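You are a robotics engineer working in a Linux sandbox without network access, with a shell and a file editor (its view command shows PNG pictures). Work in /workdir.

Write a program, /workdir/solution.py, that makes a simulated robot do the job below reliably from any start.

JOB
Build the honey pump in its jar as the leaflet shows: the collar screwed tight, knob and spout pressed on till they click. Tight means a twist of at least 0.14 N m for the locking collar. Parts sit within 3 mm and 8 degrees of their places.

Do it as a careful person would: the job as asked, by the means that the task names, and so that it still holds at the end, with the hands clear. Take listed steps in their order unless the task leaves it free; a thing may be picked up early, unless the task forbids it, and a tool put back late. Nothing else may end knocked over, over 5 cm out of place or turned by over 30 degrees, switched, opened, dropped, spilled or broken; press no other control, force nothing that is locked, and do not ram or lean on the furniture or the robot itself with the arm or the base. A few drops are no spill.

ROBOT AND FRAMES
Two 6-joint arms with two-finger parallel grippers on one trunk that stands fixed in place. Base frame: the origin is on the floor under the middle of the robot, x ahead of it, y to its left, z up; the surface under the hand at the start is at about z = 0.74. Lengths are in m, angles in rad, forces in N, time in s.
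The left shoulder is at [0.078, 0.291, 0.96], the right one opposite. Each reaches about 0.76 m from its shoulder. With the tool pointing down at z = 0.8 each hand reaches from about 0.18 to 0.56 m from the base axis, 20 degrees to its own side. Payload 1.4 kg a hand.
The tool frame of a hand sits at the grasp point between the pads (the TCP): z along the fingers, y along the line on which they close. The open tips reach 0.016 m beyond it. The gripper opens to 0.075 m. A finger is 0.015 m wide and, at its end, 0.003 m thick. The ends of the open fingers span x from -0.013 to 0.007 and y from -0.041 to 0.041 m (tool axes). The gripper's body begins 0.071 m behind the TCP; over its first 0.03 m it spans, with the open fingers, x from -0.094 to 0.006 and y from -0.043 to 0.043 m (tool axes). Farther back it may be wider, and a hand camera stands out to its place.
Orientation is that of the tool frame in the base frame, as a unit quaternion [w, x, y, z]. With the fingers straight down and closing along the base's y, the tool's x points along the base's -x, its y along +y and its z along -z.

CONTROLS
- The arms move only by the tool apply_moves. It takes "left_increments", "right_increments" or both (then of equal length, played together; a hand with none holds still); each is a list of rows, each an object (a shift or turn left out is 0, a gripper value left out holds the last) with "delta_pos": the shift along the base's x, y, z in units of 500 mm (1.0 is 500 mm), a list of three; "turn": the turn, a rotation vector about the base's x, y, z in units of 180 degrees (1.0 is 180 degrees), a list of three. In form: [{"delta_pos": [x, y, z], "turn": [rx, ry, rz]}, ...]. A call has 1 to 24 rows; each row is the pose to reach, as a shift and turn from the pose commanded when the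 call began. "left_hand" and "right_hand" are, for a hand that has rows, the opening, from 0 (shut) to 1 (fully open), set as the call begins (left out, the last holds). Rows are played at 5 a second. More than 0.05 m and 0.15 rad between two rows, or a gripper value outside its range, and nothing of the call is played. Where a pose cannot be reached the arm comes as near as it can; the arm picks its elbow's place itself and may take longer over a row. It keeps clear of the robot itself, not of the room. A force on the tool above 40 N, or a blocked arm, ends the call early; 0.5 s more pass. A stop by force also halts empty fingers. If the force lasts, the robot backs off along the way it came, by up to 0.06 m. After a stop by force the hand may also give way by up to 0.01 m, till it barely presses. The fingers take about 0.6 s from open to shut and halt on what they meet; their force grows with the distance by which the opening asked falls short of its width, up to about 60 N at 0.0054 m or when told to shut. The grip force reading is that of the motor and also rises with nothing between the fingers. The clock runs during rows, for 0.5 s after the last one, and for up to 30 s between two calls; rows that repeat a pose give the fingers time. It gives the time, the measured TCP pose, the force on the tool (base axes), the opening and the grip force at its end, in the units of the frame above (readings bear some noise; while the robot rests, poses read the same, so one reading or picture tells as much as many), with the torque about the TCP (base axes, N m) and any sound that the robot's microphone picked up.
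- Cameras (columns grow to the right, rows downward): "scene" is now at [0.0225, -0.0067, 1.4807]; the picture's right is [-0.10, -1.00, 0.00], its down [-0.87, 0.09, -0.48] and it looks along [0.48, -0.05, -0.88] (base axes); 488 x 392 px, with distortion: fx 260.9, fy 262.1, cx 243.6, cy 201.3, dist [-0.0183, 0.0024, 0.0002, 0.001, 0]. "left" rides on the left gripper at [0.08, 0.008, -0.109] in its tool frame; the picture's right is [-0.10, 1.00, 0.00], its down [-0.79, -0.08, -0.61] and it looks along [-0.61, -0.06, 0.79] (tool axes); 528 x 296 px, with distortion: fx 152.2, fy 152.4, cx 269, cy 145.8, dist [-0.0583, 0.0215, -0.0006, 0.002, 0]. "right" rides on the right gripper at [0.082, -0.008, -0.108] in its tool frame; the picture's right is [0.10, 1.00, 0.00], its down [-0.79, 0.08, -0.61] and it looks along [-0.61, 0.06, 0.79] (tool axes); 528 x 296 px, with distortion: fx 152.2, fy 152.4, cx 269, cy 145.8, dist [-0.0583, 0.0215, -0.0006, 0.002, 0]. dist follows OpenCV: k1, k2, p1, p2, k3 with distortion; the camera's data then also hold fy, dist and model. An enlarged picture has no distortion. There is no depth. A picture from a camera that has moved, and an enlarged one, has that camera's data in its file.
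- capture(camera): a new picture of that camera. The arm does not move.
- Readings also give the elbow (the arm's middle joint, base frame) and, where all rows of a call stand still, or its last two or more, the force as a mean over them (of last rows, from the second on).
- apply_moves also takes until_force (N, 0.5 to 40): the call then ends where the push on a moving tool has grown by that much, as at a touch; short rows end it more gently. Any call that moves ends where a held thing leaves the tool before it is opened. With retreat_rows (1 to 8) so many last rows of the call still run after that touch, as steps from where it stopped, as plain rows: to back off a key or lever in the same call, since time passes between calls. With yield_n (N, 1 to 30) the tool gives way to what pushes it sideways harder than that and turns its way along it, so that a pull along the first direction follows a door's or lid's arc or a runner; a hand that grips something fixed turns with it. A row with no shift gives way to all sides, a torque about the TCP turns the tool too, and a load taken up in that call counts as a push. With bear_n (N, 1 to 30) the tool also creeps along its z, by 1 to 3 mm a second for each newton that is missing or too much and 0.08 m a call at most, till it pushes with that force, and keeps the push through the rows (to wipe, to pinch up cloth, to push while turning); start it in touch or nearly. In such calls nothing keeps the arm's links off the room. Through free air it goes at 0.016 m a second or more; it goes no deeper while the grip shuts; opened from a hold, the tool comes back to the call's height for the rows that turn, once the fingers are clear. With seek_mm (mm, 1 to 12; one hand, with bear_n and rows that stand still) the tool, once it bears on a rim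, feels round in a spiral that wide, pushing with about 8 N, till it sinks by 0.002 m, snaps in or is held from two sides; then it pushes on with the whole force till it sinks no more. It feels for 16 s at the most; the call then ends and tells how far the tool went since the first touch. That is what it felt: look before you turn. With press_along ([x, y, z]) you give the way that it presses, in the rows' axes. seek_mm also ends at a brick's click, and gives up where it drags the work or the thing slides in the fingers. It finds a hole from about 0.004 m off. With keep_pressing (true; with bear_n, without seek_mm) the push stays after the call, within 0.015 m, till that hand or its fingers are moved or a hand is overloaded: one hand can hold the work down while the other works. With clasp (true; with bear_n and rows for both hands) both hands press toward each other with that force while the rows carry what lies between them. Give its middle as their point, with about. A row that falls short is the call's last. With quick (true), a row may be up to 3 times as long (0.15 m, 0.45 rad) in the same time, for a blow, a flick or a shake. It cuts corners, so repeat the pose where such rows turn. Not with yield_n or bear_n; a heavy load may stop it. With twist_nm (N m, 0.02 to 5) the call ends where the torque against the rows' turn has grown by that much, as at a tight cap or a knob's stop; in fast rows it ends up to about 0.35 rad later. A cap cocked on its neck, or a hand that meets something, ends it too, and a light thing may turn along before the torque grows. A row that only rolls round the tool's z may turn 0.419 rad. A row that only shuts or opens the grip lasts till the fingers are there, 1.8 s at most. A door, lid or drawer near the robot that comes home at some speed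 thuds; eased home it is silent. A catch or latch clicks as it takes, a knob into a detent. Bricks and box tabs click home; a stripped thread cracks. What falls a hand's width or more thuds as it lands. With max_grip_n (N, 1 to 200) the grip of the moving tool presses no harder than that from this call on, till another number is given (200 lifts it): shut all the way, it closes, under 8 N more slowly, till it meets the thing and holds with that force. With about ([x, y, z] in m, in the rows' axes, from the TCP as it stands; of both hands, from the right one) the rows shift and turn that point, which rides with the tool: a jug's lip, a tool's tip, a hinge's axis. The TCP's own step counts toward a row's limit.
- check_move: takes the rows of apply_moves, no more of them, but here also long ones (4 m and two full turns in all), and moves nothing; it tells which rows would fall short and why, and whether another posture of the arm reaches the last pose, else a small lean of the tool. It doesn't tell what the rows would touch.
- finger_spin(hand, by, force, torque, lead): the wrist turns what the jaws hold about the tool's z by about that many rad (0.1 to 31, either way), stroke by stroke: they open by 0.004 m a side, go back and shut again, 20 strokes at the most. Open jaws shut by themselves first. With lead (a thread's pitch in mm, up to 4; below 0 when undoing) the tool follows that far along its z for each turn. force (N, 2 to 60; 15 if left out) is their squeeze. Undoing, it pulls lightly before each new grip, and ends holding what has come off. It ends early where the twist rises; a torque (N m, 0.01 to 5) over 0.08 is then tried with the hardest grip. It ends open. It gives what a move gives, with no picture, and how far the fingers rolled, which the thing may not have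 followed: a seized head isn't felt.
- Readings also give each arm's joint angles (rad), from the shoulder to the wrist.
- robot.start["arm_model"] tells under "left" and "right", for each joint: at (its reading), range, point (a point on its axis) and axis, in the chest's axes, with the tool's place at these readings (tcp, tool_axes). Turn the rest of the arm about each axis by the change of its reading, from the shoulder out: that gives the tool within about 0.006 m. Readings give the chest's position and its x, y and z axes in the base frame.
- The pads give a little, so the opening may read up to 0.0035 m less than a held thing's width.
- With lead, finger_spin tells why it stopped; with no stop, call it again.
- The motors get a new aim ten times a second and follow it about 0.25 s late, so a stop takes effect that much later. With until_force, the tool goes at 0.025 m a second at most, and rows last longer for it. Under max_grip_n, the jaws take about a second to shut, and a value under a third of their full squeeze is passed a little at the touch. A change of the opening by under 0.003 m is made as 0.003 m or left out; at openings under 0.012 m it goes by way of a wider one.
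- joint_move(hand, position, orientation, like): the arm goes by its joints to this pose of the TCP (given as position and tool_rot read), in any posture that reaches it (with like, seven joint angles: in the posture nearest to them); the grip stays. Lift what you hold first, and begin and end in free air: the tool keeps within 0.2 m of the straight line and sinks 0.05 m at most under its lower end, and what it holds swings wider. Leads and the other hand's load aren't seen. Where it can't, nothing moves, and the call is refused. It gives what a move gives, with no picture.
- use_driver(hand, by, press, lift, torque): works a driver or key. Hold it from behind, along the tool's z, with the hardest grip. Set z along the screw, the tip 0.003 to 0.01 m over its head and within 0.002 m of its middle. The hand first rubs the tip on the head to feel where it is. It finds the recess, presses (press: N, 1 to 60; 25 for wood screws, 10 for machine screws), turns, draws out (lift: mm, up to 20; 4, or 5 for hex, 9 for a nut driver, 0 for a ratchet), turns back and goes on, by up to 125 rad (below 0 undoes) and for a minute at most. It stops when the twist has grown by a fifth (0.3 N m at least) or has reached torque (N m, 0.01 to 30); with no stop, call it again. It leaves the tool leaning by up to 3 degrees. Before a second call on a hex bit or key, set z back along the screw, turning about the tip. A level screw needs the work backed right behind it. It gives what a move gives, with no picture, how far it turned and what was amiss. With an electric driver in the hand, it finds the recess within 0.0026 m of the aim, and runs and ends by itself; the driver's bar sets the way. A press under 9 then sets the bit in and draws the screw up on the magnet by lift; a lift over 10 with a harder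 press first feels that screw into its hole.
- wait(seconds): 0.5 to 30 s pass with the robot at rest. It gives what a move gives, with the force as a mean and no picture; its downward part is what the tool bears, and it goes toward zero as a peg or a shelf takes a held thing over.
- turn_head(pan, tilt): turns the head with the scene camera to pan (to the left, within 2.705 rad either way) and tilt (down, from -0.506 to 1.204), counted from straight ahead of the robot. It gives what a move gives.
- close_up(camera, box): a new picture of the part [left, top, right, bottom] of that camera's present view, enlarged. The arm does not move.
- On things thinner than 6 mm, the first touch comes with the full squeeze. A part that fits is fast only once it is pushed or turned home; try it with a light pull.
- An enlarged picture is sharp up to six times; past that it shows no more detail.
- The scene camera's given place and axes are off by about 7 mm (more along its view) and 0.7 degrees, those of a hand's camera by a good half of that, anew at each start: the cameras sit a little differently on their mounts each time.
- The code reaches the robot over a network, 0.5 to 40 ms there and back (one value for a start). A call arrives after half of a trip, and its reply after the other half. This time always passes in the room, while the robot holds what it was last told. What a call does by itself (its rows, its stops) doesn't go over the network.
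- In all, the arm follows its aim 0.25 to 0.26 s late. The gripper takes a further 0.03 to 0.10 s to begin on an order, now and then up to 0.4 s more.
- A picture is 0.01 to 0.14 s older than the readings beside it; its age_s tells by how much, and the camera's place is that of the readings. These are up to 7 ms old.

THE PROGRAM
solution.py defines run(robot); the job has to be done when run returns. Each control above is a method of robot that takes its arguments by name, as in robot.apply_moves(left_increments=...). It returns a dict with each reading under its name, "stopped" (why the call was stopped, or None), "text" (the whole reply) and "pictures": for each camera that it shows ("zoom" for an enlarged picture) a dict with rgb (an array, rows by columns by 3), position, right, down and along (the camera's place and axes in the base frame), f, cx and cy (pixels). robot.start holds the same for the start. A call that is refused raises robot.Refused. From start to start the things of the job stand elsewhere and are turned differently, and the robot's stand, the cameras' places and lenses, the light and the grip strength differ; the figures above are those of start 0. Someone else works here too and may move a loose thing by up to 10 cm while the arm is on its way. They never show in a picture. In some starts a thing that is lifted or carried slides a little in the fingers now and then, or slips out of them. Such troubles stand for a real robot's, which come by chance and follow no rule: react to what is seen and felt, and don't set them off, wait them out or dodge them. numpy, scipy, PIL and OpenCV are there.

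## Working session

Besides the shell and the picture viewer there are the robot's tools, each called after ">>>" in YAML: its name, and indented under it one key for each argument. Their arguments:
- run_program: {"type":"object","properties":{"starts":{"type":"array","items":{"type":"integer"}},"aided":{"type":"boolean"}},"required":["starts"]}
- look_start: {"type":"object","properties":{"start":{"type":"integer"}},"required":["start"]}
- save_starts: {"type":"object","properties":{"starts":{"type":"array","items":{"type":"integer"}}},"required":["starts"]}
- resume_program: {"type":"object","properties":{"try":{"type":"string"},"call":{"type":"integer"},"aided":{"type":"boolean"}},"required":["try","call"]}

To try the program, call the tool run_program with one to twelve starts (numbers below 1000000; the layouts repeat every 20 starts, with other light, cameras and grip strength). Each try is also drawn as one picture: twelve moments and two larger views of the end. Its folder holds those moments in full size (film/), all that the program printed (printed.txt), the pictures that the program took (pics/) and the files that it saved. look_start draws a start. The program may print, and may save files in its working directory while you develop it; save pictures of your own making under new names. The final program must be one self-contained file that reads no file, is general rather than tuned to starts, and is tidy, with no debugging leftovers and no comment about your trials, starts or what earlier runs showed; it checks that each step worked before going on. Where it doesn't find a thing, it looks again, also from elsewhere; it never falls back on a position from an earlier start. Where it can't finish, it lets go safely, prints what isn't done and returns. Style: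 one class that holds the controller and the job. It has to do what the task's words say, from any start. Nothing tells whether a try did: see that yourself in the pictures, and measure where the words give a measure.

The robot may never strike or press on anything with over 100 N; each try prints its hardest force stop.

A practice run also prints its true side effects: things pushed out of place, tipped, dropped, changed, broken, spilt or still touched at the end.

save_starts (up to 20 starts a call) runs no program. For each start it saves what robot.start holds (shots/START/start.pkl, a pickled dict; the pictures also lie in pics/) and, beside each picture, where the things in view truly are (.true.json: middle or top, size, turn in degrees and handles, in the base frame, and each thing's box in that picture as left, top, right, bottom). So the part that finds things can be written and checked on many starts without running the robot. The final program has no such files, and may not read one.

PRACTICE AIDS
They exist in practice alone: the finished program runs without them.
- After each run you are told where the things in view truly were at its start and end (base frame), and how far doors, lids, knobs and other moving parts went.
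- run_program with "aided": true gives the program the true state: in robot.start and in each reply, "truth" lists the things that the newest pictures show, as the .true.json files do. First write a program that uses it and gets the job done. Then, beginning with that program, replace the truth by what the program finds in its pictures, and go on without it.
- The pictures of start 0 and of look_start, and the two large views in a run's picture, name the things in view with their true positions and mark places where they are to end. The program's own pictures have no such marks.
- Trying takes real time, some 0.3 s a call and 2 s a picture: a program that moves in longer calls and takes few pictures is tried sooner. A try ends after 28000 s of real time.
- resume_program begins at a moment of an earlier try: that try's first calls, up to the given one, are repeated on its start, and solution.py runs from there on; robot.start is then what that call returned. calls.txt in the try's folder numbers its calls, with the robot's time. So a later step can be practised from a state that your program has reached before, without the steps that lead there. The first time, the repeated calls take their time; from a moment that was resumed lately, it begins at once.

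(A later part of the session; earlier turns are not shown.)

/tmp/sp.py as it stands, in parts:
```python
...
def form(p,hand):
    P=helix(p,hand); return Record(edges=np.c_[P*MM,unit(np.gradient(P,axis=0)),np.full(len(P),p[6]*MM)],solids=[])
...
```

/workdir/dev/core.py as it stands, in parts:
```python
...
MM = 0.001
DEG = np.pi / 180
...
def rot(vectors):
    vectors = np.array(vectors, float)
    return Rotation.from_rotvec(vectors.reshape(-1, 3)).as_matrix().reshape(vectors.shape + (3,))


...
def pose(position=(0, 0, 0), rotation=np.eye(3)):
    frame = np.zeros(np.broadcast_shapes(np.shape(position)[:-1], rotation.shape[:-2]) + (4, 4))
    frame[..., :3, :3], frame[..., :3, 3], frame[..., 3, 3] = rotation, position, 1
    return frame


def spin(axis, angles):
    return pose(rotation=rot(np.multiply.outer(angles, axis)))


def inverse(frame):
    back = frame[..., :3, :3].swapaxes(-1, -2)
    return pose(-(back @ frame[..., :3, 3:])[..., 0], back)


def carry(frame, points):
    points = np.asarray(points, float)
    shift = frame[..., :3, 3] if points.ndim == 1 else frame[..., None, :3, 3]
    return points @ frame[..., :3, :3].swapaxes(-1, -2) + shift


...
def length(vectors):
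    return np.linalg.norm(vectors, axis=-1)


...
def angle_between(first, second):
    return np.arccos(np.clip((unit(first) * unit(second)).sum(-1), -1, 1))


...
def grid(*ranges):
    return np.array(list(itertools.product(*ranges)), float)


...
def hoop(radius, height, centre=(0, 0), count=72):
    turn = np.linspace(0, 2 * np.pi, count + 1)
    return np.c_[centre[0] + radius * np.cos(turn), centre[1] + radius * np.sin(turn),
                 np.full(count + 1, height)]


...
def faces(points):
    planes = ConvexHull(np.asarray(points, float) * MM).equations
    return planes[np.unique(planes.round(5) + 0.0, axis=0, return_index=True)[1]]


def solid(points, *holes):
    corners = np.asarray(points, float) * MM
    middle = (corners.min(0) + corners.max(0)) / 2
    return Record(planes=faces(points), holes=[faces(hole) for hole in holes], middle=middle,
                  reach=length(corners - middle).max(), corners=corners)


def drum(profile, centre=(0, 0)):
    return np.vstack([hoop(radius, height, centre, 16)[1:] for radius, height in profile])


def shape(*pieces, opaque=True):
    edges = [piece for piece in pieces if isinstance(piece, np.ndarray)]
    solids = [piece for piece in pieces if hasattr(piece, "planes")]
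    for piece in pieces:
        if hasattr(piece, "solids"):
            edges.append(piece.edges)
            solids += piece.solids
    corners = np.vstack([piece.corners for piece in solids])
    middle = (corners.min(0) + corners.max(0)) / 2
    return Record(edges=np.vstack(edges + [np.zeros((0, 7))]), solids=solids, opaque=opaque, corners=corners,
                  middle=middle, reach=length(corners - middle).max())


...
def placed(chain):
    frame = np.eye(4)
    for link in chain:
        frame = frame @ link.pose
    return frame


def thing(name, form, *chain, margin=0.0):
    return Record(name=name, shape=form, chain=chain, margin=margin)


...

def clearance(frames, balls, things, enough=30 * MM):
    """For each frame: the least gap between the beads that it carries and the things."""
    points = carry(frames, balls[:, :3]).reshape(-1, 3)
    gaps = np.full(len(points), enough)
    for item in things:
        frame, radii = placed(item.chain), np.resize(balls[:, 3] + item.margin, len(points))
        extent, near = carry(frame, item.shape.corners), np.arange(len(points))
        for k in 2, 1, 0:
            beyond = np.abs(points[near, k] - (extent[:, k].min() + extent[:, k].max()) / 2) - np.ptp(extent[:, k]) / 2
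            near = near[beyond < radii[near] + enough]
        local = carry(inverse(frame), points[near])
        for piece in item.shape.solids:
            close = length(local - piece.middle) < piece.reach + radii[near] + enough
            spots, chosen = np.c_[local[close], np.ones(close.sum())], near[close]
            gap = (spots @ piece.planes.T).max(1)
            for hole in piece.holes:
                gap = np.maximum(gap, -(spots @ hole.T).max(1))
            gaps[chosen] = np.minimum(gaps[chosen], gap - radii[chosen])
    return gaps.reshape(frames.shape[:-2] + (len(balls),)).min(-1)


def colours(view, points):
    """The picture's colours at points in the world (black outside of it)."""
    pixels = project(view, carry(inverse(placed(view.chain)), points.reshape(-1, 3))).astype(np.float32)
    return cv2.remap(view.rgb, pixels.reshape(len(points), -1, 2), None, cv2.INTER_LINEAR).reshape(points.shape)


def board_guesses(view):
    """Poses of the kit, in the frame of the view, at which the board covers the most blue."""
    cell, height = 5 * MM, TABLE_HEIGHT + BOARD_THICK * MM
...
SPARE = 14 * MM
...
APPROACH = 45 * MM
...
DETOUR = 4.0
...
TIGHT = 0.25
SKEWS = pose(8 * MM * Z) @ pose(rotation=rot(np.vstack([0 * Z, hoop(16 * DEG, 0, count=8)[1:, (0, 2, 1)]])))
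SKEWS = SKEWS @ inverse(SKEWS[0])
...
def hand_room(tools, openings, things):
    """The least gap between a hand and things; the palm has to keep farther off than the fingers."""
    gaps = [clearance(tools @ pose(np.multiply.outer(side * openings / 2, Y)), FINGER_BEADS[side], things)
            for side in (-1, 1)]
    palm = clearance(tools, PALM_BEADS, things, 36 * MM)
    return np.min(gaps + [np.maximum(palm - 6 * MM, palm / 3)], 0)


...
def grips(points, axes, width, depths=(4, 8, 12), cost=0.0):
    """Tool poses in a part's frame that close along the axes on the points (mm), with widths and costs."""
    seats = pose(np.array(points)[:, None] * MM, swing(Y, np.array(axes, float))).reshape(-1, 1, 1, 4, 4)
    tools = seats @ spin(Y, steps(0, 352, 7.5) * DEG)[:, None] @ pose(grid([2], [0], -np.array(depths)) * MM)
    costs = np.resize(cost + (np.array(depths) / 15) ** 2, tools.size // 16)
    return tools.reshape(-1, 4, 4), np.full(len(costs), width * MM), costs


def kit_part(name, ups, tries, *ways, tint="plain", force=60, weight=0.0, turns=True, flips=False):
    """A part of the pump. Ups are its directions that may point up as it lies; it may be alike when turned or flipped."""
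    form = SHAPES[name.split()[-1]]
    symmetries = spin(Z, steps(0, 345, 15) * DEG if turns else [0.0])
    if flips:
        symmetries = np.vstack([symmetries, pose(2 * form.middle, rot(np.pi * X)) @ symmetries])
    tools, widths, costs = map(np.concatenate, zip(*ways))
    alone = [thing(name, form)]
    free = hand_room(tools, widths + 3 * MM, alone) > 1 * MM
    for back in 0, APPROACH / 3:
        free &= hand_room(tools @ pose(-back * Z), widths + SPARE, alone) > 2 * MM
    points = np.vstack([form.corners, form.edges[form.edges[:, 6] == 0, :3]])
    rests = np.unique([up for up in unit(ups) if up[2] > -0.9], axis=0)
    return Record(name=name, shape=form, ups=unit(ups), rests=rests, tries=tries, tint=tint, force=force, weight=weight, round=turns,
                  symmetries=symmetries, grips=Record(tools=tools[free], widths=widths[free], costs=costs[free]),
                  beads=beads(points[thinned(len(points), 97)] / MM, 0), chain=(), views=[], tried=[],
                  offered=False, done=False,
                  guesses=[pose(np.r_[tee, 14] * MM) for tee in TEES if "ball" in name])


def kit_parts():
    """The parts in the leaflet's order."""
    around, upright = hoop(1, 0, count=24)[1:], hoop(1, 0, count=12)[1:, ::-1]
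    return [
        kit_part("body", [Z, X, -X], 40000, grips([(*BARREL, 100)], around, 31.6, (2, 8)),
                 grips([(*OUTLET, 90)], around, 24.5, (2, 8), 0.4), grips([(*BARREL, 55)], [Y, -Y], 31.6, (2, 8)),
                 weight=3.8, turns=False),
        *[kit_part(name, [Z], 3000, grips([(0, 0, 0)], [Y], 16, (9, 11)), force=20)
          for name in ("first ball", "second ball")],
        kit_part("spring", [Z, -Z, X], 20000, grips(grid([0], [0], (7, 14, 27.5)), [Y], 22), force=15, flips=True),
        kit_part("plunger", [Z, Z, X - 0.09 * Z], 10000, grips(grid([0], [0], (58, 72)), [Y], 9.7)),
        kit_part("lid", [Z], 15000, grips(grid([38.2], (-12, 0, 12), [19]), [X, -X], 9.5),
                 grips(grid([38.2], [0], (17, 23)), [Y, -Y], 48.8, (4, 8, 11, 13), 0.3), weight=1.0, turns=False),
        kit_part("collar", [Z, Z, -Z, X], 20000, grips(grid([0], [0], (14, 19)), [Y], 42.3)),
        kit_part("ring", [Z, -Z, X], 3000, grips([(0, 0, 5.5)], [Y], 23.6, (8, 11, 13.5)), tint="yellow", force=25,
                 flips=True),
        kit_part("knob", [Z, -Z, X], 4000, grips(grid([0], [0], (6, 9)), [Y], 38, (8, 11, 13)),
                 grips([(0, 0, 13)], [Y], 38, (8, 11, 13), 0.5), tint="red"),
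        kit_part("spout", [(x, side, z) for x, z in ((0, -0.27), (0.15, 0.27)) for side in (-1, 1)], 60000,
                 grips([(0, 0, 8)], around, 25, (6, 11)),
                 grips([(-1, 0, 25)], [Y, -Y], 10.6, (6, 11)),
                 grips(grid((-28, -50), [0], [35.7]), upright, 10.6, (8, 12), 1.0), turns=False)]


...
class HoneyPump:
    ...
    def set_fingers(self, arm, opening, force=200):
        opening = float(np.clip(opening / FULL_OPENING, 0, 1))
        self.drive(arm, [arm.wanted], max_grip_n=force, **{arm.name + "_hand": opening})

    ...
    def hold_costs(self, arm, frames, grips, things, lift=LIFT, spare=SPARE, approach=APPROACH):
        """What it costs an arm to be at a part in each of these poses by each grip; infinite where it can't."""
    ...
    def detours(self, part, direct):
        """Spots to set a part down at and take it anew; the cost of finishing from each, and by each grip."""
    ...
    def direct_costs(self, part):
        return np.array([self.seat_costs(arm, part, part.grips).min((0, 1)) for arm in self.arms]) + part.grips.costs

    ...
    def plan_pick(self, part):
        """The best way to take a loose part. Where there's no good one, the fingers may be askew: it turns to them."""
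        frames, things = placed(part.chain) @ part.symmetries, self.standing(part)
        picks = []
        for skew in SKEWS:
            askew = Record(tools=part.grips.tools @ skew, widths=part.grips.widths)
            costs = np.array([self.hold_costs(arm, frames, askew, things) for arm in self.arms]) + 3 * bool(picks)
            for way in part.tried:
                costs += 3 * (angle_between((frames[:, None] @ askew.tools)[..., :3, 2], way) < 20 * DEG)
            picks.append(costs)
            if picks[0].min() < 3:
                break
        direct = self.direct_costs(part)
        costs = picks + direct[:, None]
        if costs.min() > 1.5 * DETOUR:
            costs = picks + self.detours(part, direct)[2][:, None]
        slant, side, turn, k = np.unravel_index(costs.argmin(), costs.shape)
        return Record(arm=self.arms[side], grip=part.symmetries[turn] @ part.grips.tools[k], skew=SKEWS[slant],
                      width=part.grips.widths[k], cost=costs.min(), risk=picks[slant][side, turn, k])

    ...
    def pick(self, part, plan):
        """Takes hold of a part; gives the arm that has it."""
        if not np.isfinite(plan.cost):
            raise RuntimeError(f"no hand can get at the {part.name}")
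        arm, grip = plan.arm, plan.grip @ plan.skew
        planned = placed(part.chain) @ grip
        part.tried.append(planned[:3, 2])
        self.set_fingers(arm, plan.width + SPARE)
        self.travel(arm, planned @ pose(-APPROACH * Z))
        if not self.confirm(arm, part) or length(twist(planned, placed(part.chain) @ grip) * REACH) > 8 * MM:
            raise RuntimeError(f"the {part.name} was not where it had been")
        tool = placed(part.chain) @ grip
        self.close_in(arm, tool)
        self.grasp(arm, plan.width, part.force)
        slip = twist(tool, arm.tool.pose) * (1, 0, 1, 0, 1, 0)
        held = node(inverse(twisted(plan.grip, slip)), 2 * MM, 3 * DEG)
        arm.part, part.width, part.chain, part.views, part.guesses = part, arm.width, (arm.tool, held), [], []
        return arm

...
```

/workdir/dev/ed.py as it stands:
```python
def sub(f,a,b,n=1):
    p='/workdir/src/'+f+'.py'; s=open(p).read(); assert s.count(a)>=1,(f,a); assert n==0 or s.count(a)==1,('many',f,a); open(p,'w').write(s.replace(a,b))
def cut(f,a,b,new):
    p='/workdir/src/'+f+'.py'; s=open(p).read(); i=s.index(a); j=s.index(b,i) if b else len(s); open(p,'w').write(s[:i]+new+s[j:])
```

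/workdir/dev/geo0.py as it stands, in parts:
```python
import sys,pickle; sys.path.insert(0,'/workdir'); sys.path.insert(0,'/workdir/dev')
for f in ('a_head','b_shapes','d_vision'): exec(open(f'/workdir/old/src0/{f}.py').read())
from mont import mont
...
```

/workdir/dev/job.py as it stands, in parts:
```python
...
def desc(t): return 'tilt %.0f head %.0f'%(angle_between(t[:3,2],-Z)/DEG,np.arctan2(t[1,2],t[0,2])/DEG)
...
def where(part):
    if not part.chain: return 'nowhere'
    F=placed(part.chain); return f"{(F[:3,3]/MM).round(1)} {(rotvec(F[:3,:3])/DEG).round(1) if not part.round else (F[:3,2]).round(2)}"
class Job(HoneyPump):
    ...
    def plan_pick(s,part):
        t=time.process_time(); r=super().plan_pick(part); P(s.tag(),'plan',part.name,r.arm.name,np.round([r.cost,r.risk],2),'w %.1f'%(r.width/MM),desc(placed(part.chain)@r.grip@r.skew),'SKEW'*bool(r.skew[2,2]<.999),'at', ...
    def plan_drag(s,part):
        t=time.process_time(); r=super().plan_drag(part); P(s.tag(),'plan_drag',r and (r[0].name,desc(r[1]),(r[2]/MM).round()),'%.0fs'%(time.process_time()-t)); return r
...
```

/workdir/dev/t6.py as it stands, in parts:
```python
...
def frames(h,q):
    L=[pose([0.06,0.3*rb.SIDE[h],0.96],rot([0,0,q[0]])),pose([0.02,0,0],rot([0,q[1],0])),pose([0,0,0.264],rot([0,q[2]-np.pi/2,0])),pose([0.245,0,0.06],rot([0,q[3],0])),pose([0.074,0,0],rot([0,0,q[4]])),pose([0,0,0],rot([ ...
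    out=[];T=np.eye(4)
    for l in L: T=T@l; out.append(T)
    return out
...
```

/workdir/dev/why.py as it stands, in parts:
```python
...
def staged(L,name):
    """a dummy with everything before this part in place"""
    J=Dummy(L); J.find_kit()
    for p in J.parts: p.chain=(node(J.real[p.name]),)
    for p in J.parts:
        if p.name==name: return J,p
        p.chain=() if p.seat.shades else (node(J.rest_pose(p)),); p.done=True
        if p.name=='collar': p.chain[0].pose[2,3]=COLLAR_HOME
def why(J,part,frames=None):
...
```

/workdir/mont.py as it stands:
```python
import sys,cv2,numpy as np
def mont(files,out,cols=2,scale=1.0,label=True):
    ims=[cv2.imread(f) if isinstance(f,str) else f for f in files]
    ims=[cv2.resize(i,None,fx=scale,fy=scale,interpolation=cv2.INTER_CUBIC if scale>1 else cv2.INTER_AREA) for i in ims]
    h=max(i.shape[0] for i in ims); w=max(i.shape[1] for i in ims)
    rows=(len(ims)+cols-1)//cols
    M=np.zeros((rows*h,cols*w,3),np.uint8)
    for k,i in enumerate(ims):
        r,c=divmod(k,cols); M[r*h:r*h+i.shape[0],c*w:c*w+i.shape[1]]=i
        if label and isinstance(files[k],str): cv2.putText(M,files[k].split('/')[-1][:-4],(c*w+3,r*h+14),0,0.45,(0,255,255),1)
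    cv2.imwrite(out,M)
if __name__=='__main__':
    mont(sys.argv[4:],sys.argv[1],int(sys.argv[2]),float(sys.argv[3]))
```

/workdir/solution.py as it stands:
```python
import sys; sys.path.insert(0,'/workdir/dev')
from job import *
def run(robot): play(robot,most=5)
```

```bash
cd /workdir; export OMP_NUM_THREADS=1 OPENBLAS_NUM_THREADS=1; cat dev/why.py; cat dev/dsum; cat build.py; cat dev/kit.py | head -70
```

```text
import sys; sys.path.insert(0,'/workdir/dev')
from dummy import *
def staged(L,name):
    """a dummy with everything before this part in place"""
    J=Dummy(L); J.find_kit()
    for p in J.parts: p.chain=(node(J.real[p.name]),)
    for p in J.parts:
        if p.name==name: return J,p
        p.chain=() if p.seat.shades else (node(J.rest_pose(p)),); p.done=True
        if p.name=='collar': p.chain[0].pose[2,3]=COLLAR_HOME
def why(J,part,frames=None):
    frames=(placed(part.chain) if frames is None else frames)@part.symmetries; g=part.grips; things=J.standing(part)
    tools=(frames[:,None]@g.tools).reshape(-1,4,4); op=np.resize(g.widths,len(tools))+SPARE
    for arm in J.arms:
        ok=tools[:,2,2]<.2; out=[ok.sum()]
        for up,back in (0,0),(LIFT,0),(0,APPROACH):
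            ok&=leeway(motor_angles(arm,pose(up*Z)@tools@pose(-back*Z)))>.04; out.append(ok.sum())
        T,O=tools[ok],op[ok]; s=''
        if len(T):
            labels=[]; R=[]
            for up,back in (0,0),(LIFT/2,0),(LIFT,0),(0,APPROACH):
                U=pose(up*Z)@T@pose(-back*Z)
                for it in things:
                    R.append(np.min([clearance(U@pose(np.multiply.outer(sd*O/2,Y)),FINGER_BEADS[sd],[it]) for sd in(-1,1)],0)); labels.append(f'F{up/MM:.0f}.{back/MM:.0f}:{it.name}')
                    R.append((lambda g:np.maximum(g-.006,g/3))(clearance(U,PALM_BEADS,[it],.036))); labels.append(f'P{up/MM:.0f}.{back/MM:.0f}:{it.name}')
            fr=true_links(arm,motor_angles(arm,T))
            for it in things:
                for k,b in LIMB_BEADS.items(): R.append(clearance(fr[:,k],b,[it])-.003); labels.append(f'L{k}:{it.name}')
            R=np.array(R); k=R.min(0).argmax()
            s=f'best room {R.min(0)[k]/MM:.1f} '+desc(T[k])+' '+' '.join(f'{n}={r/MM:.1f}' for n,r in zip(labels,R[:,k]) if r<min(3*MM,R.min(0)[k]+4*MM))+f' free {(R.min(0)>.5*MM).sum()}'
        c=J.hold_costs(arm,frames,g,things)
        print('  ',arm.name,'reach',*out,s,'final',np.isfinite(c).sum(),'direct',np.isfinite(J.seat_costs(arm,part,g).min((0,1))).sum())
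if __name__=='__main__':
  for a in sys.argv[1:]:
    L,name=a.split(':'); J,p=staged(int(L),name.replace('_',' ')); print(a,where(p),'jar',(inverse(J.arms[0].foot)[:2,3]+(0.06,.3)).round(3)); why(J,p)
#!/bin/bash
for L in "$@"; do echo "== $L $(tail -1 /tmp/dummy$L.txt | cut -c1-50)"; grep -h "plan\|set_down\|TROUBLE\|route\|LEEWAY\|press\|peer \[\]\|Error" /tmp/dummy$L.txt | sed 's/  */ /g; s/\[ /[/g; s/(np.float64(inf),)//' | awk '!(/TROUBLE/ && seen++>0)' | grep -v "plan.*\[[0-3]\.[0-9]* *[0-9.]* *\]" | cut -c1-125; done
import glob,sys
src=''.join(open(f).read() for f in sorted(glob.glob('/workdir/src/*.py')))
open('/workdir/dev/core.py','w').write(src)
if len(sys.argv)>1 and sys.argv[1]=='final': open('/workdir/solution.py','w').write(src)
print(src.count('\n'),'lines; longest',max(map(len,src.split('\n'))))
"""dev helpers: drawing, logging, truth"""
import sys,time,pickle,os,json,glob,traceback
sys.path.insert(0,'/workdir'); sys.path.insert(0,'/workdir/dev')
import core
from core import *
from mont import mont
np.set_printoptions(precision=4,suppress=True,linewidth=170)
def draw(view,scale=2,names=None,rad=0.7,text=''):
    im=cv2.resize(view.rgb[:,:,::-1],None,fx=scale,fy=scale,interpolation=cv2.INTER_CUBIC)
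    for it in view.things:
        if not len(it.shape.edges) or (names and it.name not in names): continue
        _,px,n=outline(view,it,view.things)
        for p in (px+0.5)*scale-0.5: cv2.circle(im,(int(p[0]*16),int(p[1]*16)),int(16*rad),(255,0,255) if it.name in LANDMARKS else (0,255,255) if 'finger' in it.name else (0,255,0),-1,cv2.LINE_AA,4)
    if text: cv2.putText(im,text,(3,16),0,.55,(0,0,0),3); cv2.putText(im,text,(3,16),0,.55,(0,255,255),1)
    return im
def mm(t): return np.r_[t[...,:3]*1000,t[...,3:]/DEG].round(1)
class Spy:
    """counts and times the robot's calls"""
    def __init__(s,robot): s.r=robot; s.start=robot.start; s.Refused=robot.Refused; s.n=0; s.t={}; s.truth={}; s.tape=[robot.start]
    def __getattr__(s,name):
        f=getattr(s.r,name)
        def call(**kw):
            t=time.time(); r=f(**kw); s.n+=1; e=s.t.setdefault(name,[0,0]); e[0]+=1; e[1]=round(e[1]+time.time()-t,1)
            for k in r.get('truth') or []: s.truth[k['name'].split()[-1]]=k
            pass
            s.now=r.get('time_s',0)
            return r
        return call
def truth_of(layout):
    f=f'/tmp/truth{layout}.pkl'
    if not os.path.exists(f):
        T={}
        for g in glob.glob('/workdir/shots/*/pics/*.true.json'):
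            if int(g.split('/')[3])%20==layout:
                for t in json.load(open(g))['things']: T.setdefault(t['name'].split()[-1],t)
        pickle.dump(T,open(f,'wb'))
    return pickle.load(open(f,'rb'))
def slim(v): return Record(**{k:x for k,x in v.__dict__.items() if k not in('tensor','distances','camera')},cam=v.camera.name)

class Replay:
    def __init__(s,run):
        s.tape=pickle.load(open(f'/workdir/runs/{run}/tape.pkl','rb')); s.start=s.tape[0]; s.k=0; s.Refused=KeyError
    def __getattr__(s,name):
        def call(**kw):
            s.k+=1; n,_,r=s.tape[s.k]; assert n==name,(s.k,n,name); return r
        return call
def revive(v):
    """recompute the tensor of a slimmed view"""
    w=make_view(dict(rgb=v.rgb,f=v.focal[0],fy=v.focal[1],cx=v.centre[0]+.5,cy=v.centre[1]+.5,position=v.told[:3,3],right=v.told[:3,0],down=v.told[:3,1],along=v.told[:3,2]))
    v.tensor=w.tensor; v.camera=Record(name=v.cam); return v
def crops(V,point,radius=.06,size=230,names=None,most=6):
    """enlarged crops around a world point from the views that show it"""
    out=[]
    for v in V:
        p=carry(inverse(placed(v.chain)),point); c=project(v,p); r=v.focal[0]*radius/max(p[2],.01)
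        if p[2]<=0 or (c<0).any() or (c>v.size).any(): continue
        s=size/2/r; im=cv2.warpAffine(v.rgb[:,:,::-1],np.array([[s,0,size/2-s*c[0]],[0,s,size/2-s*c[1]]]),(size,size),flags=cv2.INTER_CUBIC)
        for it in v.things:
            if len(it.shape.edges) and (it.name in names if names else True):
                for q in (outline(v,it,v.things)[1]-c)*s+size/2:
                    if (abs(q)<2000).all(): cv2.circle(im,(int(q[0]*16),int(q[1]*16)),9,(255,0,255) if it.name in LANDMARKS else (0,255,255) if 'finger' in it.name else (0,255,0),-1,cv2.LINE_AA,4)
        out.append((-r,im))
    out=[im for _,im in sorted(out,key=lambda t:t[0])][:most]
    return out+[np.zeros((size,size,3),np.uint8)]*(most-len(out))
```

```bash
cd /workdir; export OMP_NUM_THREADS=1 OPENBLAS_NUM_THREADS=1; cat > /tmp/tp.py <<'E'
import sys; sys.path.insert(0,'/workdir/dev')
from why import *
for a in sys.argv[1:]:
    L,name=a.split(':'); J,p=staged(int(L),name); J.plan_pick(p)
E
python3 /tmp/tp.py 14:knob 16:ring 4:body 0:spout 8:collar
cd dev; python3 - <<'E'
from ed import sub, cut
cut('d_vision','def clearance(','def colours(','''def clearance(frames, balls, things, enough=30 * MM):
    """For each frame: the least gap between the beads that it carries and the things, or some gap well below zero."""
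    stack, middle = frames.reshape(-1, 4, 4), (balls[:, :3].min(0) + balls[:, :3].max(0)) / 2
    middles, reach = carry(stack, middle), (length(balls[:, :3] - middle) + balls[:, 3]).max()
    gaps = np.full(len(stack), enough)
    for item in things:
        back, radii = inverse(placed(item.chain)), balls[:, 3] + item.margin
        beyond = box_distance(item.shape, carry(back, middles)) - reach - item.margin
        near = np.flatnonzero((beyond < gaps) & (gaps > -10 * MM))
        points = carry(back @ stack[near], balls[:, :3])
        rows, columns = np.nonzero(box_distance(item.shape, points) - radii < gaps[near, None])
        points, rows, radii = points[rows, columns], near[rows], radii[columns]
        for piece in item.shape.solids if len(rows) else ():
            close = box_distance(piece, points) - radii < gaps[rows]
            spots = np.c_[points[close], np.ones(close.sum())]
            gap = (piece.planes @ spots.T).max(0)
            for hole in piece.holes:
                gap = np.maximum(gap, -(hole @ spots.T).max(0))
            np.minimum.at(gaps, rows[close], gap - radii[close])
    return gaps.reshape(frames.shape[:-2])


def box_distance(form, points):
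    """How far points are outside of the box that holds a shape or a solid."""
    x, y, z = (np.abs(points[..., k] - form.middle[k]) - form.half[k] for k in range(3))
    return np.maximum(np.maximum(x, y), z)


''')
cut('b_shapes','def solid(','def drum(','''def bounded(corners, **more):
    middle = (corners.min(0) + corners.max(0)) / 2
    return Record(corners=corners, middle=middle, half=corners.max(0) - middle, reach=length(corners - middle).max(),
                  **more)


def solid(points, *holes):
    return bounded(np.asarray(points, float) * MM, planes=faces(points), holes=[faces(hole) for hole in holes])


''')
sub('b_shapes','''    corners = np.vstack([piece.corners for piece in solids])
    middle = (corners.min(0) + corners.max(0)) / 2
    return Record(edges=np.vstack(edges + [np.zeros((0, 7))]), solids=solids, opaque=opaque, corners=corners,
                  middle=middle, reach=length(corners - middle).max())
''','''    return bounded(np.vstack([piece.corners for piece in solids]), edges=np.vstack(edges + [np.zeros((0, 7))]),
                   solids=solids, opaque=opaque)
''')
E
cd ..; python3 build.py; python3 /tmp/tp.py 14:knob 16:ring 4:body 0:spout 8:collar; python3 -c "import numpy; print(numpy.__version__)"
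```

```text
[0] plan knob right [15.65  1.12] w 38.0 tilt 53 head -14  at [-127.3 -318.7    8.9] [ 0. -0. -1.] 33s
[0] plan ring right [4.37 2.41] w 23.6 tilt 31 head -51  at [-126.6 -282.4   -2.2] [ 0.42 -0.91 -0.  ] 1s
[0] plan body left [16.   1.7] w 24.5 tilt 47 head 23  at [136.9 224.5   5.2] [-105.5  -36.1 -105.5] 8s
[0] plan spout right [6.85 1.86] w 25.0 tilt 28 head 147  at [-217.2   14.3   -0.2] [-45.3  83.4 -99.5] 30s
[0] plan collar right [12.22  1.06] w 42.3 tilt 15 head -177  at [-191.2 -168.3    7.1] [-0.99  0.1  -0.  ] 18s
1997 lines; longest 133
[0] plan knob right [15.68  1.13] w 38.0 tilt 53 head -14  at [-127.3 -318.7    8.9] [ 0. -0. -1.] 10s
[0] plan ring right [4.37 2.41] w 23.6 tilt 31 head -51  at [-126.6 -282.4   -2.2] [ 0.42 -0.91 -0.  ] 0s
[0] plan body left [16.02  1.7 ] w 24.5 tilt 47 head 23  at [136.9 224.5   5.2] [-105.5  -36.1 -105.5] 3s
[0] plan spout right [6.85 1.86] w 25.0 tilt 28 head 147  at [-217.2   14.3   -0.2] [-45.3  83.4 -99.5] 10s
[0] plan collar right [12.25  1.06] w 42.3 tilt 15 head -177  at [-191.2 -168.3    7.1] [-0.99  0.1  -0.  ] 7s
2.3.5
```

```bash
cd /workdir; export OMP_NUM_THREADS=1 OPENBLAS_NUM_THREADS=1; cat > /tmp/t16.py <<'E'
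import sys; sys.path.insert(0,'/workdir/dev')
from why import *
for L in 16,2:
  J,p=staged(L,'spring'); F=placed(p.chain); print(where(p)); c=carry(F,p.shape.middle)
  for yaw in -40,-30,-20,-10,0,10,20,30,40:
    print('yaw',yaw); why(J,p,pose(c)@spin(Z,yaw*DEG)@pose(-c)@F)
E
python3 /tmp/t16.py 2>&1 | cut -c1-190
```

```text
[125.8 103.3  -3.2] [0.98 0.19 0.  ]
yaw -40
   left reach 13824 2185 2184 1982 best room -0.3 tilt 46 head -18 F0.0:board=1.1 P0.0:board=2.4 F0.0:table=-0.3 free 0 final 0 direct 92
   right reach 13824 2264 2249 1979 best room -3.9 tilt 39 head 8 F0.0:table=-3.9 F0.45:jar=-0.8 P0.45:jar=-1.5 free 0 final 0 direct 235
yaw -30
   left reach 13824 2179 2178 1979 best room 0.2 tilt 45 head -23 F0.0:board=2.8 P0.0:board=2.9 F0.0:table=2.2 P22.0:plunger=2.2 F0.45:plunger=0.2 P0.45:plunger=1.6 free 0 final 0 direct 92
   right reach 13824 2383 2370 2117 best room -0.3 tilt 46 head -8 P0.0:board=2.4 F0.0:table=-0.3 P0.45:jar=0.5 free 0 final 0 direct 235
yaw -20
   left reach 13824 2160 2159 2018 best room 2.2 tilt 45 head -13 F0.0:board=2.8 P0.0:board=2.9 F0.0:table=2.2 P0.45:jar=2.8 free 1 final 1 direct 92
   right reach 13824 2470 2456 2128 best room -0.3 tilt 46 head 2 P0.0:board=2.4 F0.0:table=-0.3 P0.45:jar=2.2 free 0 final 0 direct 235
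yaw -10
   left reach 13824 2114 2112 2003 best room -2.5 tilt 48 head -17 F0.0:table=-2.5 free 0 final 0 direct 92
   right reach 13824 2498 2483 2054 best room -0.8 tilt 46 head 12 P0.0:board=2.4 P0.0:stands=2.8 P0.0:jar=1.5 F0.0:table=-0.3 P22.0:jar=1.5 P45.0:jar=1.5 P0.45:jar=-0.8 free 0 final 0 direc
yaw 0
   left reach 13824 1862 1860 1783 best room -3.6 tilt 48 head -7 F0.0:board=-2.0 P0.0:stands=-1.6 P0.0:jar=-3.6 F0.0:table=-2.5 P22.0:jar=-3.6 P45.0:jar=-3.6 F0.45:jar=-1.1 P0.45:jar=-2.1 f
   right reach 13824 2509 2496 2028 best room -3.4 tilt 46 head 22 P0.0:stands=0.0 P0.0:jar=-3.4 F0.0:table=-3.1 P22.0:jar=-3.4 P45.0:jar=-3.4 P0.45:jar=-2.9 L3:body=-0.8 free 0 final 0 dire
yaw 10
   left reach 13824 1729 1726 1666 best room -5.7 tilt 44 head -23 F0.0:board=-2.5 P0.0:jar=-2.6 F0.0:table=-5.7 P22.0:jar=-2.6 F0.45:plunger=-2.5 free 0 final 0 direct 92
   right reach 13824 2494 2488 1956 best room -1.7 tilt 45 head 17 P0.0:board=1.9 P0.0:stands=0.4 P0.0:jar=-1.3 F0.0:table=-0.6 P0.0:body=-1.7 P22.0:jar=-1.3 P22.0:body=0.6 P45.0:jar=-1.3 P4
yaw 20
   left reach 13824 1700 1697 1651 best room -3.7 tilt 36 head -33 F0.0:board=-0.3 P0.0:jar=-1.4 F0.0:table=-3.7 P22.0:jar=-1.4 P45.0:jar=-1.4 P0.45:jar=-0.3 free 0 final 0 direct 92
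   right reach 13824 2462 2458 1946 best room -3.8 tilt 45 head 27 P0.0:jar=-2.7 F0.0:table=-3.5 P0.0:body=-3.0 P22.0:jar=-2.7 P22.0:body=-0.6 P45.0:jar=-0.4 P45.0:body=-0.6 P0.45:body=-3.8 
yaw 30
   left reach 13824 1516 1514 1495 best room -5.5 tilt 36 head -23 F0.0:board=-3.7 P0.0:jar=-3.6 F0.0:table=-3.7 P22.0:jar=-4.1 P45.0:jar=-2.3 F0.45:jar=-1.6 P0.45:jar=-3.8 L3:jar=-5.5 free 
   right reach 13824 2475 2470 1991 best room -3.0 tilt 45 head 37 P0.0:jar=-2.7 P0.0:body=-1.0 P22.0:jar=-2.7 P22.0:body=0.4 P45.0:jar=-2.7 P45.0:body=0.4 P0.45:jar=-0.2 P0.45:body=-3.0 fre
yaw 40
   left reach 13824 1458 1458 1456 best room -7.0 tilt 49 head -39 F0.0:board=-4.6 F0.0:table=-7.0 free 0 final 0 direct 92
   right reach 13824 2527 2519 2148 best room -2.5 tilt 48 head 33 P0.0:jar=-1.9 F0.0:table=-2.5 P22.0:jar=-1.9 P45.0:jar=-1.9 P0.45:jar=-2.5 free 0 final 0 direct 235
[116. 195.  -3.] [ 1.   -0.02  0.  ]
yaw -40
   left reach 13500 2550 2538 2113 best room 0.9 tilt 53 head -42 F0.0:board=2.6 P0.0:board=2.5 F0.0:table=2.8 P0.0:table=0.9 free 2 final 2 direct 160
   right reach 13500 0 0 0  final 0 direct 101
yaw -30
   left reach 13500 2551 2542 2005 best room 3.1 tilt 45 head -33  free 2 final 2 direct 160
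   right reach 13500 0 0 0  final 0 direct 101
yaw -20
   left reach 13500 2559 2549 1935 best room 3.1 tilt 45 head -23  free 5 final 5 direct 160
   right reach 13500 0 0 0  final 0 direct 101
yaw -10
   left reach 13500 2542 2537 1902 best room 3.1 tilt 38 head -13  free 5 final 5 direct 160
   right reach 13500 0 0 0  final 0 direct 101
yaw 0
   left reach 13500 2546 2539 1894 best room 3.3 tilt 38 head -3  free 5 final 5 direct 160
   right reach 13500 0 0 0  final 0 direct 101
yaw 10
   left reach 13500 2546 2538 1959 best room 3.3 tilt 38 head 7  free 6 final 6 direct 160
   right reach 13500 0 0 0  final 0 direct 101
yaw 20
   left reach 13500 2580 2569 2067 best room 3.1 tilt 45 head 17  free 3 final 3 direct 160
   right reach 13500 0 0 0  final 0 direct 101
yaw 30
   left reach 13500 2552 2543 2191 best room -0.6 tilt 45 head 27 F0.0:board=-0.6 P0.45:jar=1.2 free 0 final 0 direct 160
   right reach 13500 0 0 0  final 0 direct 101
yaw 40
   left reach 13500 2444 2435 2154 best room -1.4 tilt 41 head 19 F0.0:board=1.9 F0.0:table=-1.4 P0.45:jar=2.3 free 0 final 0 direct 160
   right reach 13500 0 0 0  final 0 direct 101
```

```bash
cd /workdir/dev; export OMP_NUM_THREADS=1 OPENBLAS_NUM_THREADS=1; python3 - <<'E'
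from ed import sub, cut
cut('f_grips','SKEWS = pose(8','GAZES','''SKEWS = np.vstack([0 * Z, *[hoop(angle * DEG, 0, count=8)[1:, (0, 2, 1)] for angle in (14, 25)]])
''')
sub('f_grips','''def kit_part(name''','''def fitting(form, tools, openings):
    """Which grips the open fingers can slide into without touching the part."""
    return np.min([hand_room(tools @ pose(-back * Z), openings, [thing("", form)]) for back in (0, APPROACH / 3)],
                  0) > 2 * MM


def kit_part(name''')
sub('f_grips','''    alone = [thing(name, form)]
    free = hand_room(tools, widths + 3 * MM, alone) > 1 * MM
    for back in 0, APPROACH / 3:
        free &= hand_room(tools @ pose(-back * Z), widths + SPARE, alone) > 2 * MM
''','''    free = (hand_room(tools, widths + 3 * MM, [thing("", form)]) > 1 * MM) & fitting(form, tools, widths + SPARE)
''')
sub('f_grips','''grips([(0, 0, 5.5)], [Y], 23.6, (8, 11, 13.5)), tint="yellow", force=25,
                 flips=True),''','''grips(grid([0], [0], (5.5, 7.5)), [Y], 23.6, (8, 11, 13.5)),
                 tint="yellow", force=25, flips=True),''')
cut('j_plan','        picks = []\n','    def plan_drag','''        skews = pose(8 * MM * Z) @ pose(rotation=rot(SKEWS)) @ pose(-8 * MM * Z)
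        spares, picks = SPARE + 20 * MM * length(SKEWS), []
        for skew, spare, angle in zip(skews, spares, length(SKEWS)):
            askew = Record(tools=part.grips.tools @ skew, widths=part.grips.widths)
            costs = np.array([self.hold_costs(arm, frames, askew, things, spare=spare) for arm in self.arms])
            costs += np.where(fitting(part.shape, askew.tools, askew.widths + spare), 12 * angle, np.inf)
            for way in part.tried:
                costs += 3 * (angle_between((frames[:, None] @ askew.tools)[..., :3, 2], way) < 20 * DEG)
            picks.append(costs)
            if picks[0].min() < 3:
                break
        direct = self.direct_costs(part)
        costs = picks + direct[:, None]
        if costs.min() > 1.5 * DETOUR:
            costs = picks + self.detours(part, direct)[2][:, None]
        slant, side, turn, k = np.unravel_index(costs.argmin(), costs.shape)
        return Record(arm=self.arms[side], grip=part.symmetries[turn] @ part.grips.tools[k], skew=skews[slant],
                      width=part.grips.widths[k], spare=spares[slant], cost=costs.min(),
                      risk=picks[slant][side, turn, k])

''')
sub('k_handle','self.set_fingers(arm, plan.width + SPARE)','self.set_fingers(arm, plan.width + plan.spare)')
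E
sed -i "s/'SKEW'\*bool(r.skew\[2,2\]<.999)/'SKEW%.0f'%(length(rotvec(r.skew[:3,:3]))\/DEG)*bool(r.spare>SPARE)/" job.py
cd ..; python3 build.py; cat > dev/plans.py <<'E'
import sys; sys.path.insert(0,'/workdir/dev')
from why import *
for L in map(int,sys.argv[1:]):
    for name in 'body','first ball','second ball','spring','plunger','lid','collar','ring','knob','spout':
        J,p=staged(L,name); J.robot.n=L; J.plan_pick(p)
E
(python3 dev/plans.py 0 1 2 3 4 5 6 7 8 9 > /tmp/pl0.txt 2>&1 &  python3 dev/plans.py 10 11 12 13 14 15 16 17 18 19 > /tmp/pl1.txt 2>&1; wait); cat /tmp/pl0.txt /tmp/pl1.txt | sed 's/  */ /g; s/\[ /[/g' | grep -v "plan.*\[[0-5]\.[0-9]* *[0-2]\.[0-9]* *\]" | cut -c1-120
```

```text
2002 lines; longest 133
[0] plan body left [7.32 0.77] w 31.6 tilt 60 head -76 at [101.1 119.3 0. ] [-0. -0. -166.5] 4s
[0] plan spout right [6.85 1.86] w 25.0 tilt 28 head 147 at [-217.2 14.3 -0.2] [-45.3 83.4 -99.5] 11s
[1] plan body left [7. 0.65] w 31.6 tilt 60 head -4 at [105.3 168.5 0. ] [-0. 0. 161.4] 3s
[1] plan lid right [17.36 0.6 ] w 48.8 tilt 24 head 3 at [-18. -227.2 0. ] [-0. -0. -177.2] 1s
[1] plan spout right [12.38 0.78] w 25.0 tilt 8 head -161 at [-174.8 -164.8 15.6] [-89.8 64. -49. ] 9s
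[2] plan lid right [10.45 1.2 ] w 9.5 tilt 45 head -26 at [73.9 -213.3 0. ] [0. 0. 63.8] 0s
[2] plan collar left [inf inf] w 42.3 tilt 180 head 155 at [140.8 -21.5 -14. ] [-0. 0. 1.] 6s
[2] plan spout left [14.1 1.03] w 25.0 tilt 37 head 18 at [-96.6 -47.6 15.6] [-89.3 65. -49.8] 9s
[3] plan collar left [7.6 4.39] w 42.3 tilt 33 head -125 at [-182.5 -175. -5. ] [-0.44 -0.01 0.9 ] 8s
[3] plan spout right [21.07 7.96] w 25.0 tilt 16 head -179 SKEW25 at [-203.4 -242.2 1.6] [-32.2 -126.7 97. ] 13s
[4] plan body left [16.02 1.7 ] w 24.5 tilt 47 head 23 at [136.9 224.5 5.2] [-105.5 -36.1 -105.5] 3s
[5] plan lid right [9.66 0.78] w 48.8 tilt 37 head 0 at [34.4 -175.2 0. ] [0. 0. 0.] 1s
[5] plan spout left [14.58 1.4 ] w 25.0 tilt 30 head -57 at [-130. -180.2 15.6] [-36.8 123.7 -94.7] 10s
[6] plan lid right [8.65 0.66] w 48.8 tilt 24 head -41 at [46.6 -225.6 0. ] [0. -0. 138.8] 1s
[6] plan spout right [11.59 0.8 ] w 25.0 tilt 22 head -73 at [-178.1 -120.5 6.4] [-74.9 -103.2 78.8] 10s
[7] plan body left [7.07 0.67] w 31.6 tilt 60 head 34 at [85. 269.3 -0. ] [0. -0. -161.3] 3s
[7] plan knob right [6.32 4.55] w 38.0 tilt 27 head 61 SKEW14 at [106.6 -38.1 3.1] [0.16 0.01 0.99] 12s
[7] plan spout right [7.37 1.24] w 25.0 tilt 14 head 118 at [-199. -23.3 -0.4] [-44.5 72.7 -78.8] 11s
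[8] plan collar right [12.25 1.06] w 42.3 tilt 15 head -177 at [-191.2 -168.3 7.1] [-0.99 0.1 -0. ] 7s
[8] plan spout right [6.11 1.67] w 25.0 tilt 30 head 61 at [-165.4 -217.1 12.3] [-32.3 -100. 96.7] 10s
[9] plan lid right [9.9 0.87] w 9.5 tilt 23 head -53 at [49.1 -195.3 0. ] [-0. -0. -142.8] 1s
[9] plan knob left [inf inf] w 38.0 tilt 171 head -53 at [129.9 -47.7 -13.4] [0.1 -0.13 0.99] 9s
[9] plan spout right [12.08 1.24] w 25.0 tilt 17 head -31 at [-179. -226.4 4.3] [-57.7 -106.8 81.8] 9s
[10] plan body left [7.06 0.71] w 31.6 tilt 61 head 15 at [8.5 234. 0. ] [-0. -0. -164.6] 4s
[10] plan lid right [7.99 5.13] w 48.8 tilt 48 head 16 SKEW14 at [118. -94.7 0.4] [0.7 13.7 2.3] 1s
[10] plan spout right [8.88 2.43] w 25.0 tilt 38 head -103 at [-87. -275.4 15.6] [-104.6 11.6 -8.9] 9s
[12] plan body left [6.6 0.67] w 31.6 tilt 60 head 31 at [99.8 242.2 0. ] [-0. 0. 151.5] 3s
[12] plan lid right [8.36 0.53] w 48.8 tilt 31 head 3 at [70. -165.3 0. ] [-0. 0. -177.1] 1s
[12] plan spout right [8.71 2.02] w 25.0 tilt 27 head 68 at [-216.4 -191.4 2.2] [-47.8 -131.1 98.4] 10s
[13] plan body left [21.66 0.87] w 24.5 tilt 47 head 3 at [136.4 271.4 5.2] [-106.5 -34.9 -106.5] 3s
[13] plan lid right [9.04 0.84] w 9.5 tilt 23 head -1 at [69.7 -189.1 0. ] [-0. -0. -90.8] 0s
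[13] plan spout right [11.76 0.77] w 25.0 tilt 15 head -62 at [-180.2 17.1 5.9] [-79.5 -91. 62.3] 9s
[14] plan lid right [9.68 0.85] w 9.5 tilt 38 head -14 at [76.5 -175.3 0. ] [-0. -0. -103.8] 1s
[14] plan knob right [15.68 1.13] w 38.0 tilt 53 head -14 at [-127.3 -318.7 8.9] [0. -0. -1.] 10s
[14] plan spout right [7.28 1.04] w 25.0 tilt 4 head -94 at [-190.5 -161.8 -1.3] [-59.2 44.6 -71.8] 9s
[15] plan lid right [9.95 0.74] w 9.5 tilt 38 head -4 at [92.8 -216.6 0. ] [-0. -0. -94.] 1s
[15] plan spout right [7.9 1.63] w 25.0 tilt 30 head 79 at [-164.6 -227.9 15.6] [-13.7 -137. 104.9] 10s
[16] plan body left [7.06 0.6 ] w 31.6 tilt 45 head -43 at [98.2 265.9 0. ] [-0. -0. -102.6] 2s
[16] plan spring right [14.92 12.03] w 22.0 tilt 45 head 7 SKEW14 at [125.8 103.3 -3.2] [0.98 0.19 0. ] 21s
[16] plan lid right [9.05 0.63] w 48.8 tilt 16 head -18 at [40. -201.3 0. ] [-0. 0. 162.2] 1s
[16] plan spout right [11.81 0.98] w 25.0 tilt 16 head 79 at [-192.9 -226.2 -1.6] [-42.8 69.2 -95.9] 10s
[17] plan lid left [inf inf] w 9.5 tilt 82 head 137 at [65.2 -205.5 0. ] [-0. -0. -133.] 0s
[17] plan collar left [inf inf] w 42.3 tilt 180 head 9 at [100.3 -57.5 0. ] [0. -0. 1.] 5s
[17] plan spout right [11.86 4.86] w 25.0 tilt 24 head -52 at [-205.4 -146.6 -1.9] [-69.9 39. -63.7] 8s
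[18] plan spout right [8.9 2.09] w 25.0 tilt 30 head 103 at [-136.4 -155.3 15.6] [-15.9 135.9 -104.1] 9s
[19] plan lid right [8.1 1.21] w 9.5 tilt 15 head -77 at [107.6 -197.4 -0. ] [-0. 0. -167.4] 1s
```

```bash
cd /workdir; export OMP_NUM_THREADS=1 OPENBLAS_NUM_THREADS=1; cat > /tmp/t17.py <<'E'
import sys; sys.path.insert(0,'/workdir/dev')
from why import *
for L in 17,1:
  J,p=staged(L,'lid'); why(J,p)
  d=J.direct_costs(p)
  for s,k in zip(*np.nonzero(np.isfinite(d))):
    t=p.grips.tools[k]; print(J.arms[s].name,k,'%.1f'%d[s,k],desc(t),(t[:3,3]/MM).round(),t[:3,1].round(1),p.grips.widths[k])
  spots,by_spot,by_grip=J.detours(p,d); print(len(spots),np.unique((carry(spots,p.shape.middle)[:,:2]/MM).round(),axis=0).tolist(),np.isfinite(by_spot).sum(),np.isfinite(by_grip).sum(1))
E
python3 /tmp/t17.py 2>&1 | cut -c1-190; python3 dev/maps.py 17 1 2 9 2>&1 | tail -3; head -20 dev/maps.py
```

```text
   left reach 640 0 0 0  final 0 direct 2
   right reach 640 127 125 125 best room 12.5 tilt 30 head -43  free 29 final 29 direct 13
left 467 6.5 tilt 75 head -0 [34.  0. 22.] [0. 1. 0.] 0.048799999999999996
left 468 3.7 tilt 75 head -0 [30.  0. 23.] [0. 1. 0.] 0.048799999999999996
right 334 4.0 tilt 68 head -0 [34.  0. 17.] [0. 1. 0.] 0.048799999999999996
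right 336 3.6 tilt 68 head -0 [27.  0. 19.] [0. 1. 0.] 0.048799999999999996
right 337 3.5 tilt 68 head -0 [25.  0. 20.] [0. 1. 0.] 0.048799999999999996
right 338 4.8 tilt 60 head -0 [30.  0. 19.] [0. 1. 0.] 0.048799999999999996
right 340 3.4 tilt 60 head -0 [26.  0. 22.] [0. 1. 0.] 0.048799999999999996
right 467 2.9 tilt 75 head -0 [34.  0. 22.] [0. 1. 0.] 0.048799999999999996
right 468 2.9 tilt 75 head -0 [30.  0. 23.] [0. 1. 0.] 0.048799999999999996
right 471 3.5 tilt 68 head -0 [34.  0. 23.] [0. 1. 0.] 0.048799999999999996
right 473 3.1 tilt 68 head -0 [27.  0. 25.] [0. 1. 0.] 0.048799999999999996
right 474 3.0 tilt 68 head -0 [25.  0. 26.] [0. 1. 0.] 0.048799999999999996
right 476 4.3 tilt 60 head -0 [30.  0. 25.] [0. 1. 0.] 0.048799999999999996
right 477 4.9 tilt 60 head -0 [28.  0. 27.] [0. 1. 0.] 0.048799999999999996
right 478 2.9 tilt 60 head -0 [26.  0. 28.] [0. 1. 0.] 0.048799999999999996
44 [[-10.0, -165.0], [65.0, -210.0], [80.0, 150.0], [80.0, 240.0]] 0 [ 2 13]
   left reach 640 0 0 0  final 0 direct 15
   right reach 640 326 321 292 best room 10.0 tilt 1 head 3  free 95 final 95 direct 17
left 2 9.7 tilt 82 head -90 [38.  0. 19.] [1. 0. 0.] 0.0095
left 109 2.5 tilt 82 head -90 [38.  4. 18.] [1. 0. 0.] 0.0095
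left 110 2.1 tilt 82 head -90 [38.  8. 18.] [1. 0. 0.] 0.0095
left 111 2.2 tilt 82 head -90 [38. 12. 19.] [1. 0. 0.] 0.0095
left 217 1.6 tilt 82 head -90 [38. 16. 18.] [1. 0. 0.] 0.0095
left 218 1.8 tilt 82 head -90 [38. 20. 18.] [1. 0. 0.] 0.0095
left 219 2.1 tilt 82 head -90 [38. 24. 19.] [1. 0. 0.] 0.0095
left 334 4.4 tilt 68 head -0 [34.  0. 17.] [0. 1. 0.] 0.048799999999999996
left 336 4.0 tilt 68 head -0 [27.  0. 19.] [0. 1. 0.] 0.048799999999999996
left 337 3.8 tilt 68 head -0 [25.  0. 20.] [0. 1. 0.] 0.048799999999999996
left 467 3.2 tilt 75 head -0 [34.  0. 22.] [0. 1. 0.] 0.048799999999999996
left 468 3.1 tilt 75 head -0 [30.  0. 23.] [0. 1. 0.] 0.048799999999999996
left 471 3.9 tilt 68 head -0 [34.  0. 23.] [0. 1. 0.] 0.048799999999999996
left 473 3.5 tilt 68 head -0 [27.  0. 25.] [0. 1. 0.] 0.048799999999999996
left 474 3.3 tilt 68 head -0 [25.  0. 26.] [0. 1. 0.] 0.048799999999999996
right 270 4.9 tilt 83 head 90 [38.  8. 18.] [-1.  0.  0.] 0.0095
right 271 5.7 tilt 83 head 90 [38.  4. 18.] [-1.  0.  0.] 0.0095
right 334 4.0 tilt 68 head -0 [34.  0. 17.] [0. 1. 0.] 0.048799999999999996
right 336 3.6 tilt 68 head -0 [27.  0. 19.] [0. 1. 0.] 0.048799999999999996
right 337 3.5 tilt 68 head -0 [25.  0. 20.] [0. 1. 0.] 0.048799999999999996
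right 338 4.7 tilt 60 head -0 [30.  0. 19.] [0. 1. 0.] 0.048799999999999996
right 340 3.4 tilt 60 head -0 [26.  0. 22.] [0. 1. 0.] 0.048799999999999996
right 467 2.9 tilt 75 head -0 [34.  0. 22.] [0. 1. 0.] 0.048799999999999996
right 468 2.9 tilt 75 head -0 [30.  0. 23.] [0. 1. 0.] 0.048799999999999996
right 471 3.5 tilt 68 head -0 [34.  0. 23.] [0. 1. 0.] 0.048799999999999996
right 473 3.1 tilt 68 head -0 [27.  0. 25.] [0. 1. 0.] 0.048799999999999996
right 474 3.0 tilt 68 head -0 [25.  0. 26.] [0. 1. 0.] 0.048799999999999996
right 476 4.2 tilt 60 head -0 [30.  0. 25.] [0. 1. 0.] 0.048799999999999996
right 477 4.9 tilt 60 head -0 [28.  0. 27.] [0. 1. 0.] 0.048799999999999996
right 478 2.9 tilt 60 head -0 [26.  0. 28.] [0. 1. 0.] 0.048799999999999996
right 485 7.3 tilt 45 head -0 [29.  0. 29.] [0. 1. 0.] 0.048799999999999996
right 486 5.1 tilt 45 head -0 [28.  0. 31.] [0. 1. 0.] 0.048799999999999996
47 [[-115.0, -15.0], [-10.0, -165.0], [65.0, -210.0], [80.0, 150.0], [80.0, 240.0]] 46 [283 369]
import sys; sys.path.insert(0,'/workdir/dev')
from why import *
ims=[]
for L in range(20):
    J,_=staged(L,'body'); im=np.full((330,330,3),255,np.uint8); s=430
    px=lambda p: np.int32(np.c_[165-p[:,1]*s,130-p[:,0]*s]*4)
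    cols={'body':(90,90,90),'ball':(0,0,0),'spring':(255,0,255),'plunger':(0,140,255),'lid':(200,200,0),'collar':(255,0,0),'ring':(0,200,200),'knob':(0,0,255),'spout':(0,160,0)}
    for it in J.standing():
        if it.name=='table': continue
        for so in it.shape.solids:
            h=cv2.convexHull(px(carry(placed(it.chain),so.corners)))
            c=cols.get(it.name.split()[-1])
            if c: cv2.fillConvexPoly(im,h,c,cv2.LINE_AA,2)
            else: cv2.polylines(im,[h],True,(150,150,150),1,cv2.LINE_AA,2)
    for a in J.arms: cv2.circle(im,tuple(px(a.foot[None,:3,3])[0].tolist()),int(.67*s*4),(0,0,200),1,cv2.LINE_AA,2)
    cv2.putText(im,str(L),(5,20),0,.7,(0,0,0),2); ims.append(im[20:260])
cv2.imwrite('/tmp/a.png',np.vstack([np.hstack(ims[k:k+5]) for k in range(0,20,5)]))
```

```bash
cd /workdir; python3 - <<'E'
import cv2,numpy as np
im=cv2.imread('/tmp/a.png'); t=lambda L: im[L//5*240:L//5*240+240,L%5*330:L%5*330+330]
cv2.imwrite('/tmp/b.png',np.vstack([np.hstack([t(17),t(2),t(9)]),np.hstack([t(16),t(3),t(1)])]))
E
```

```text
(no output)
```

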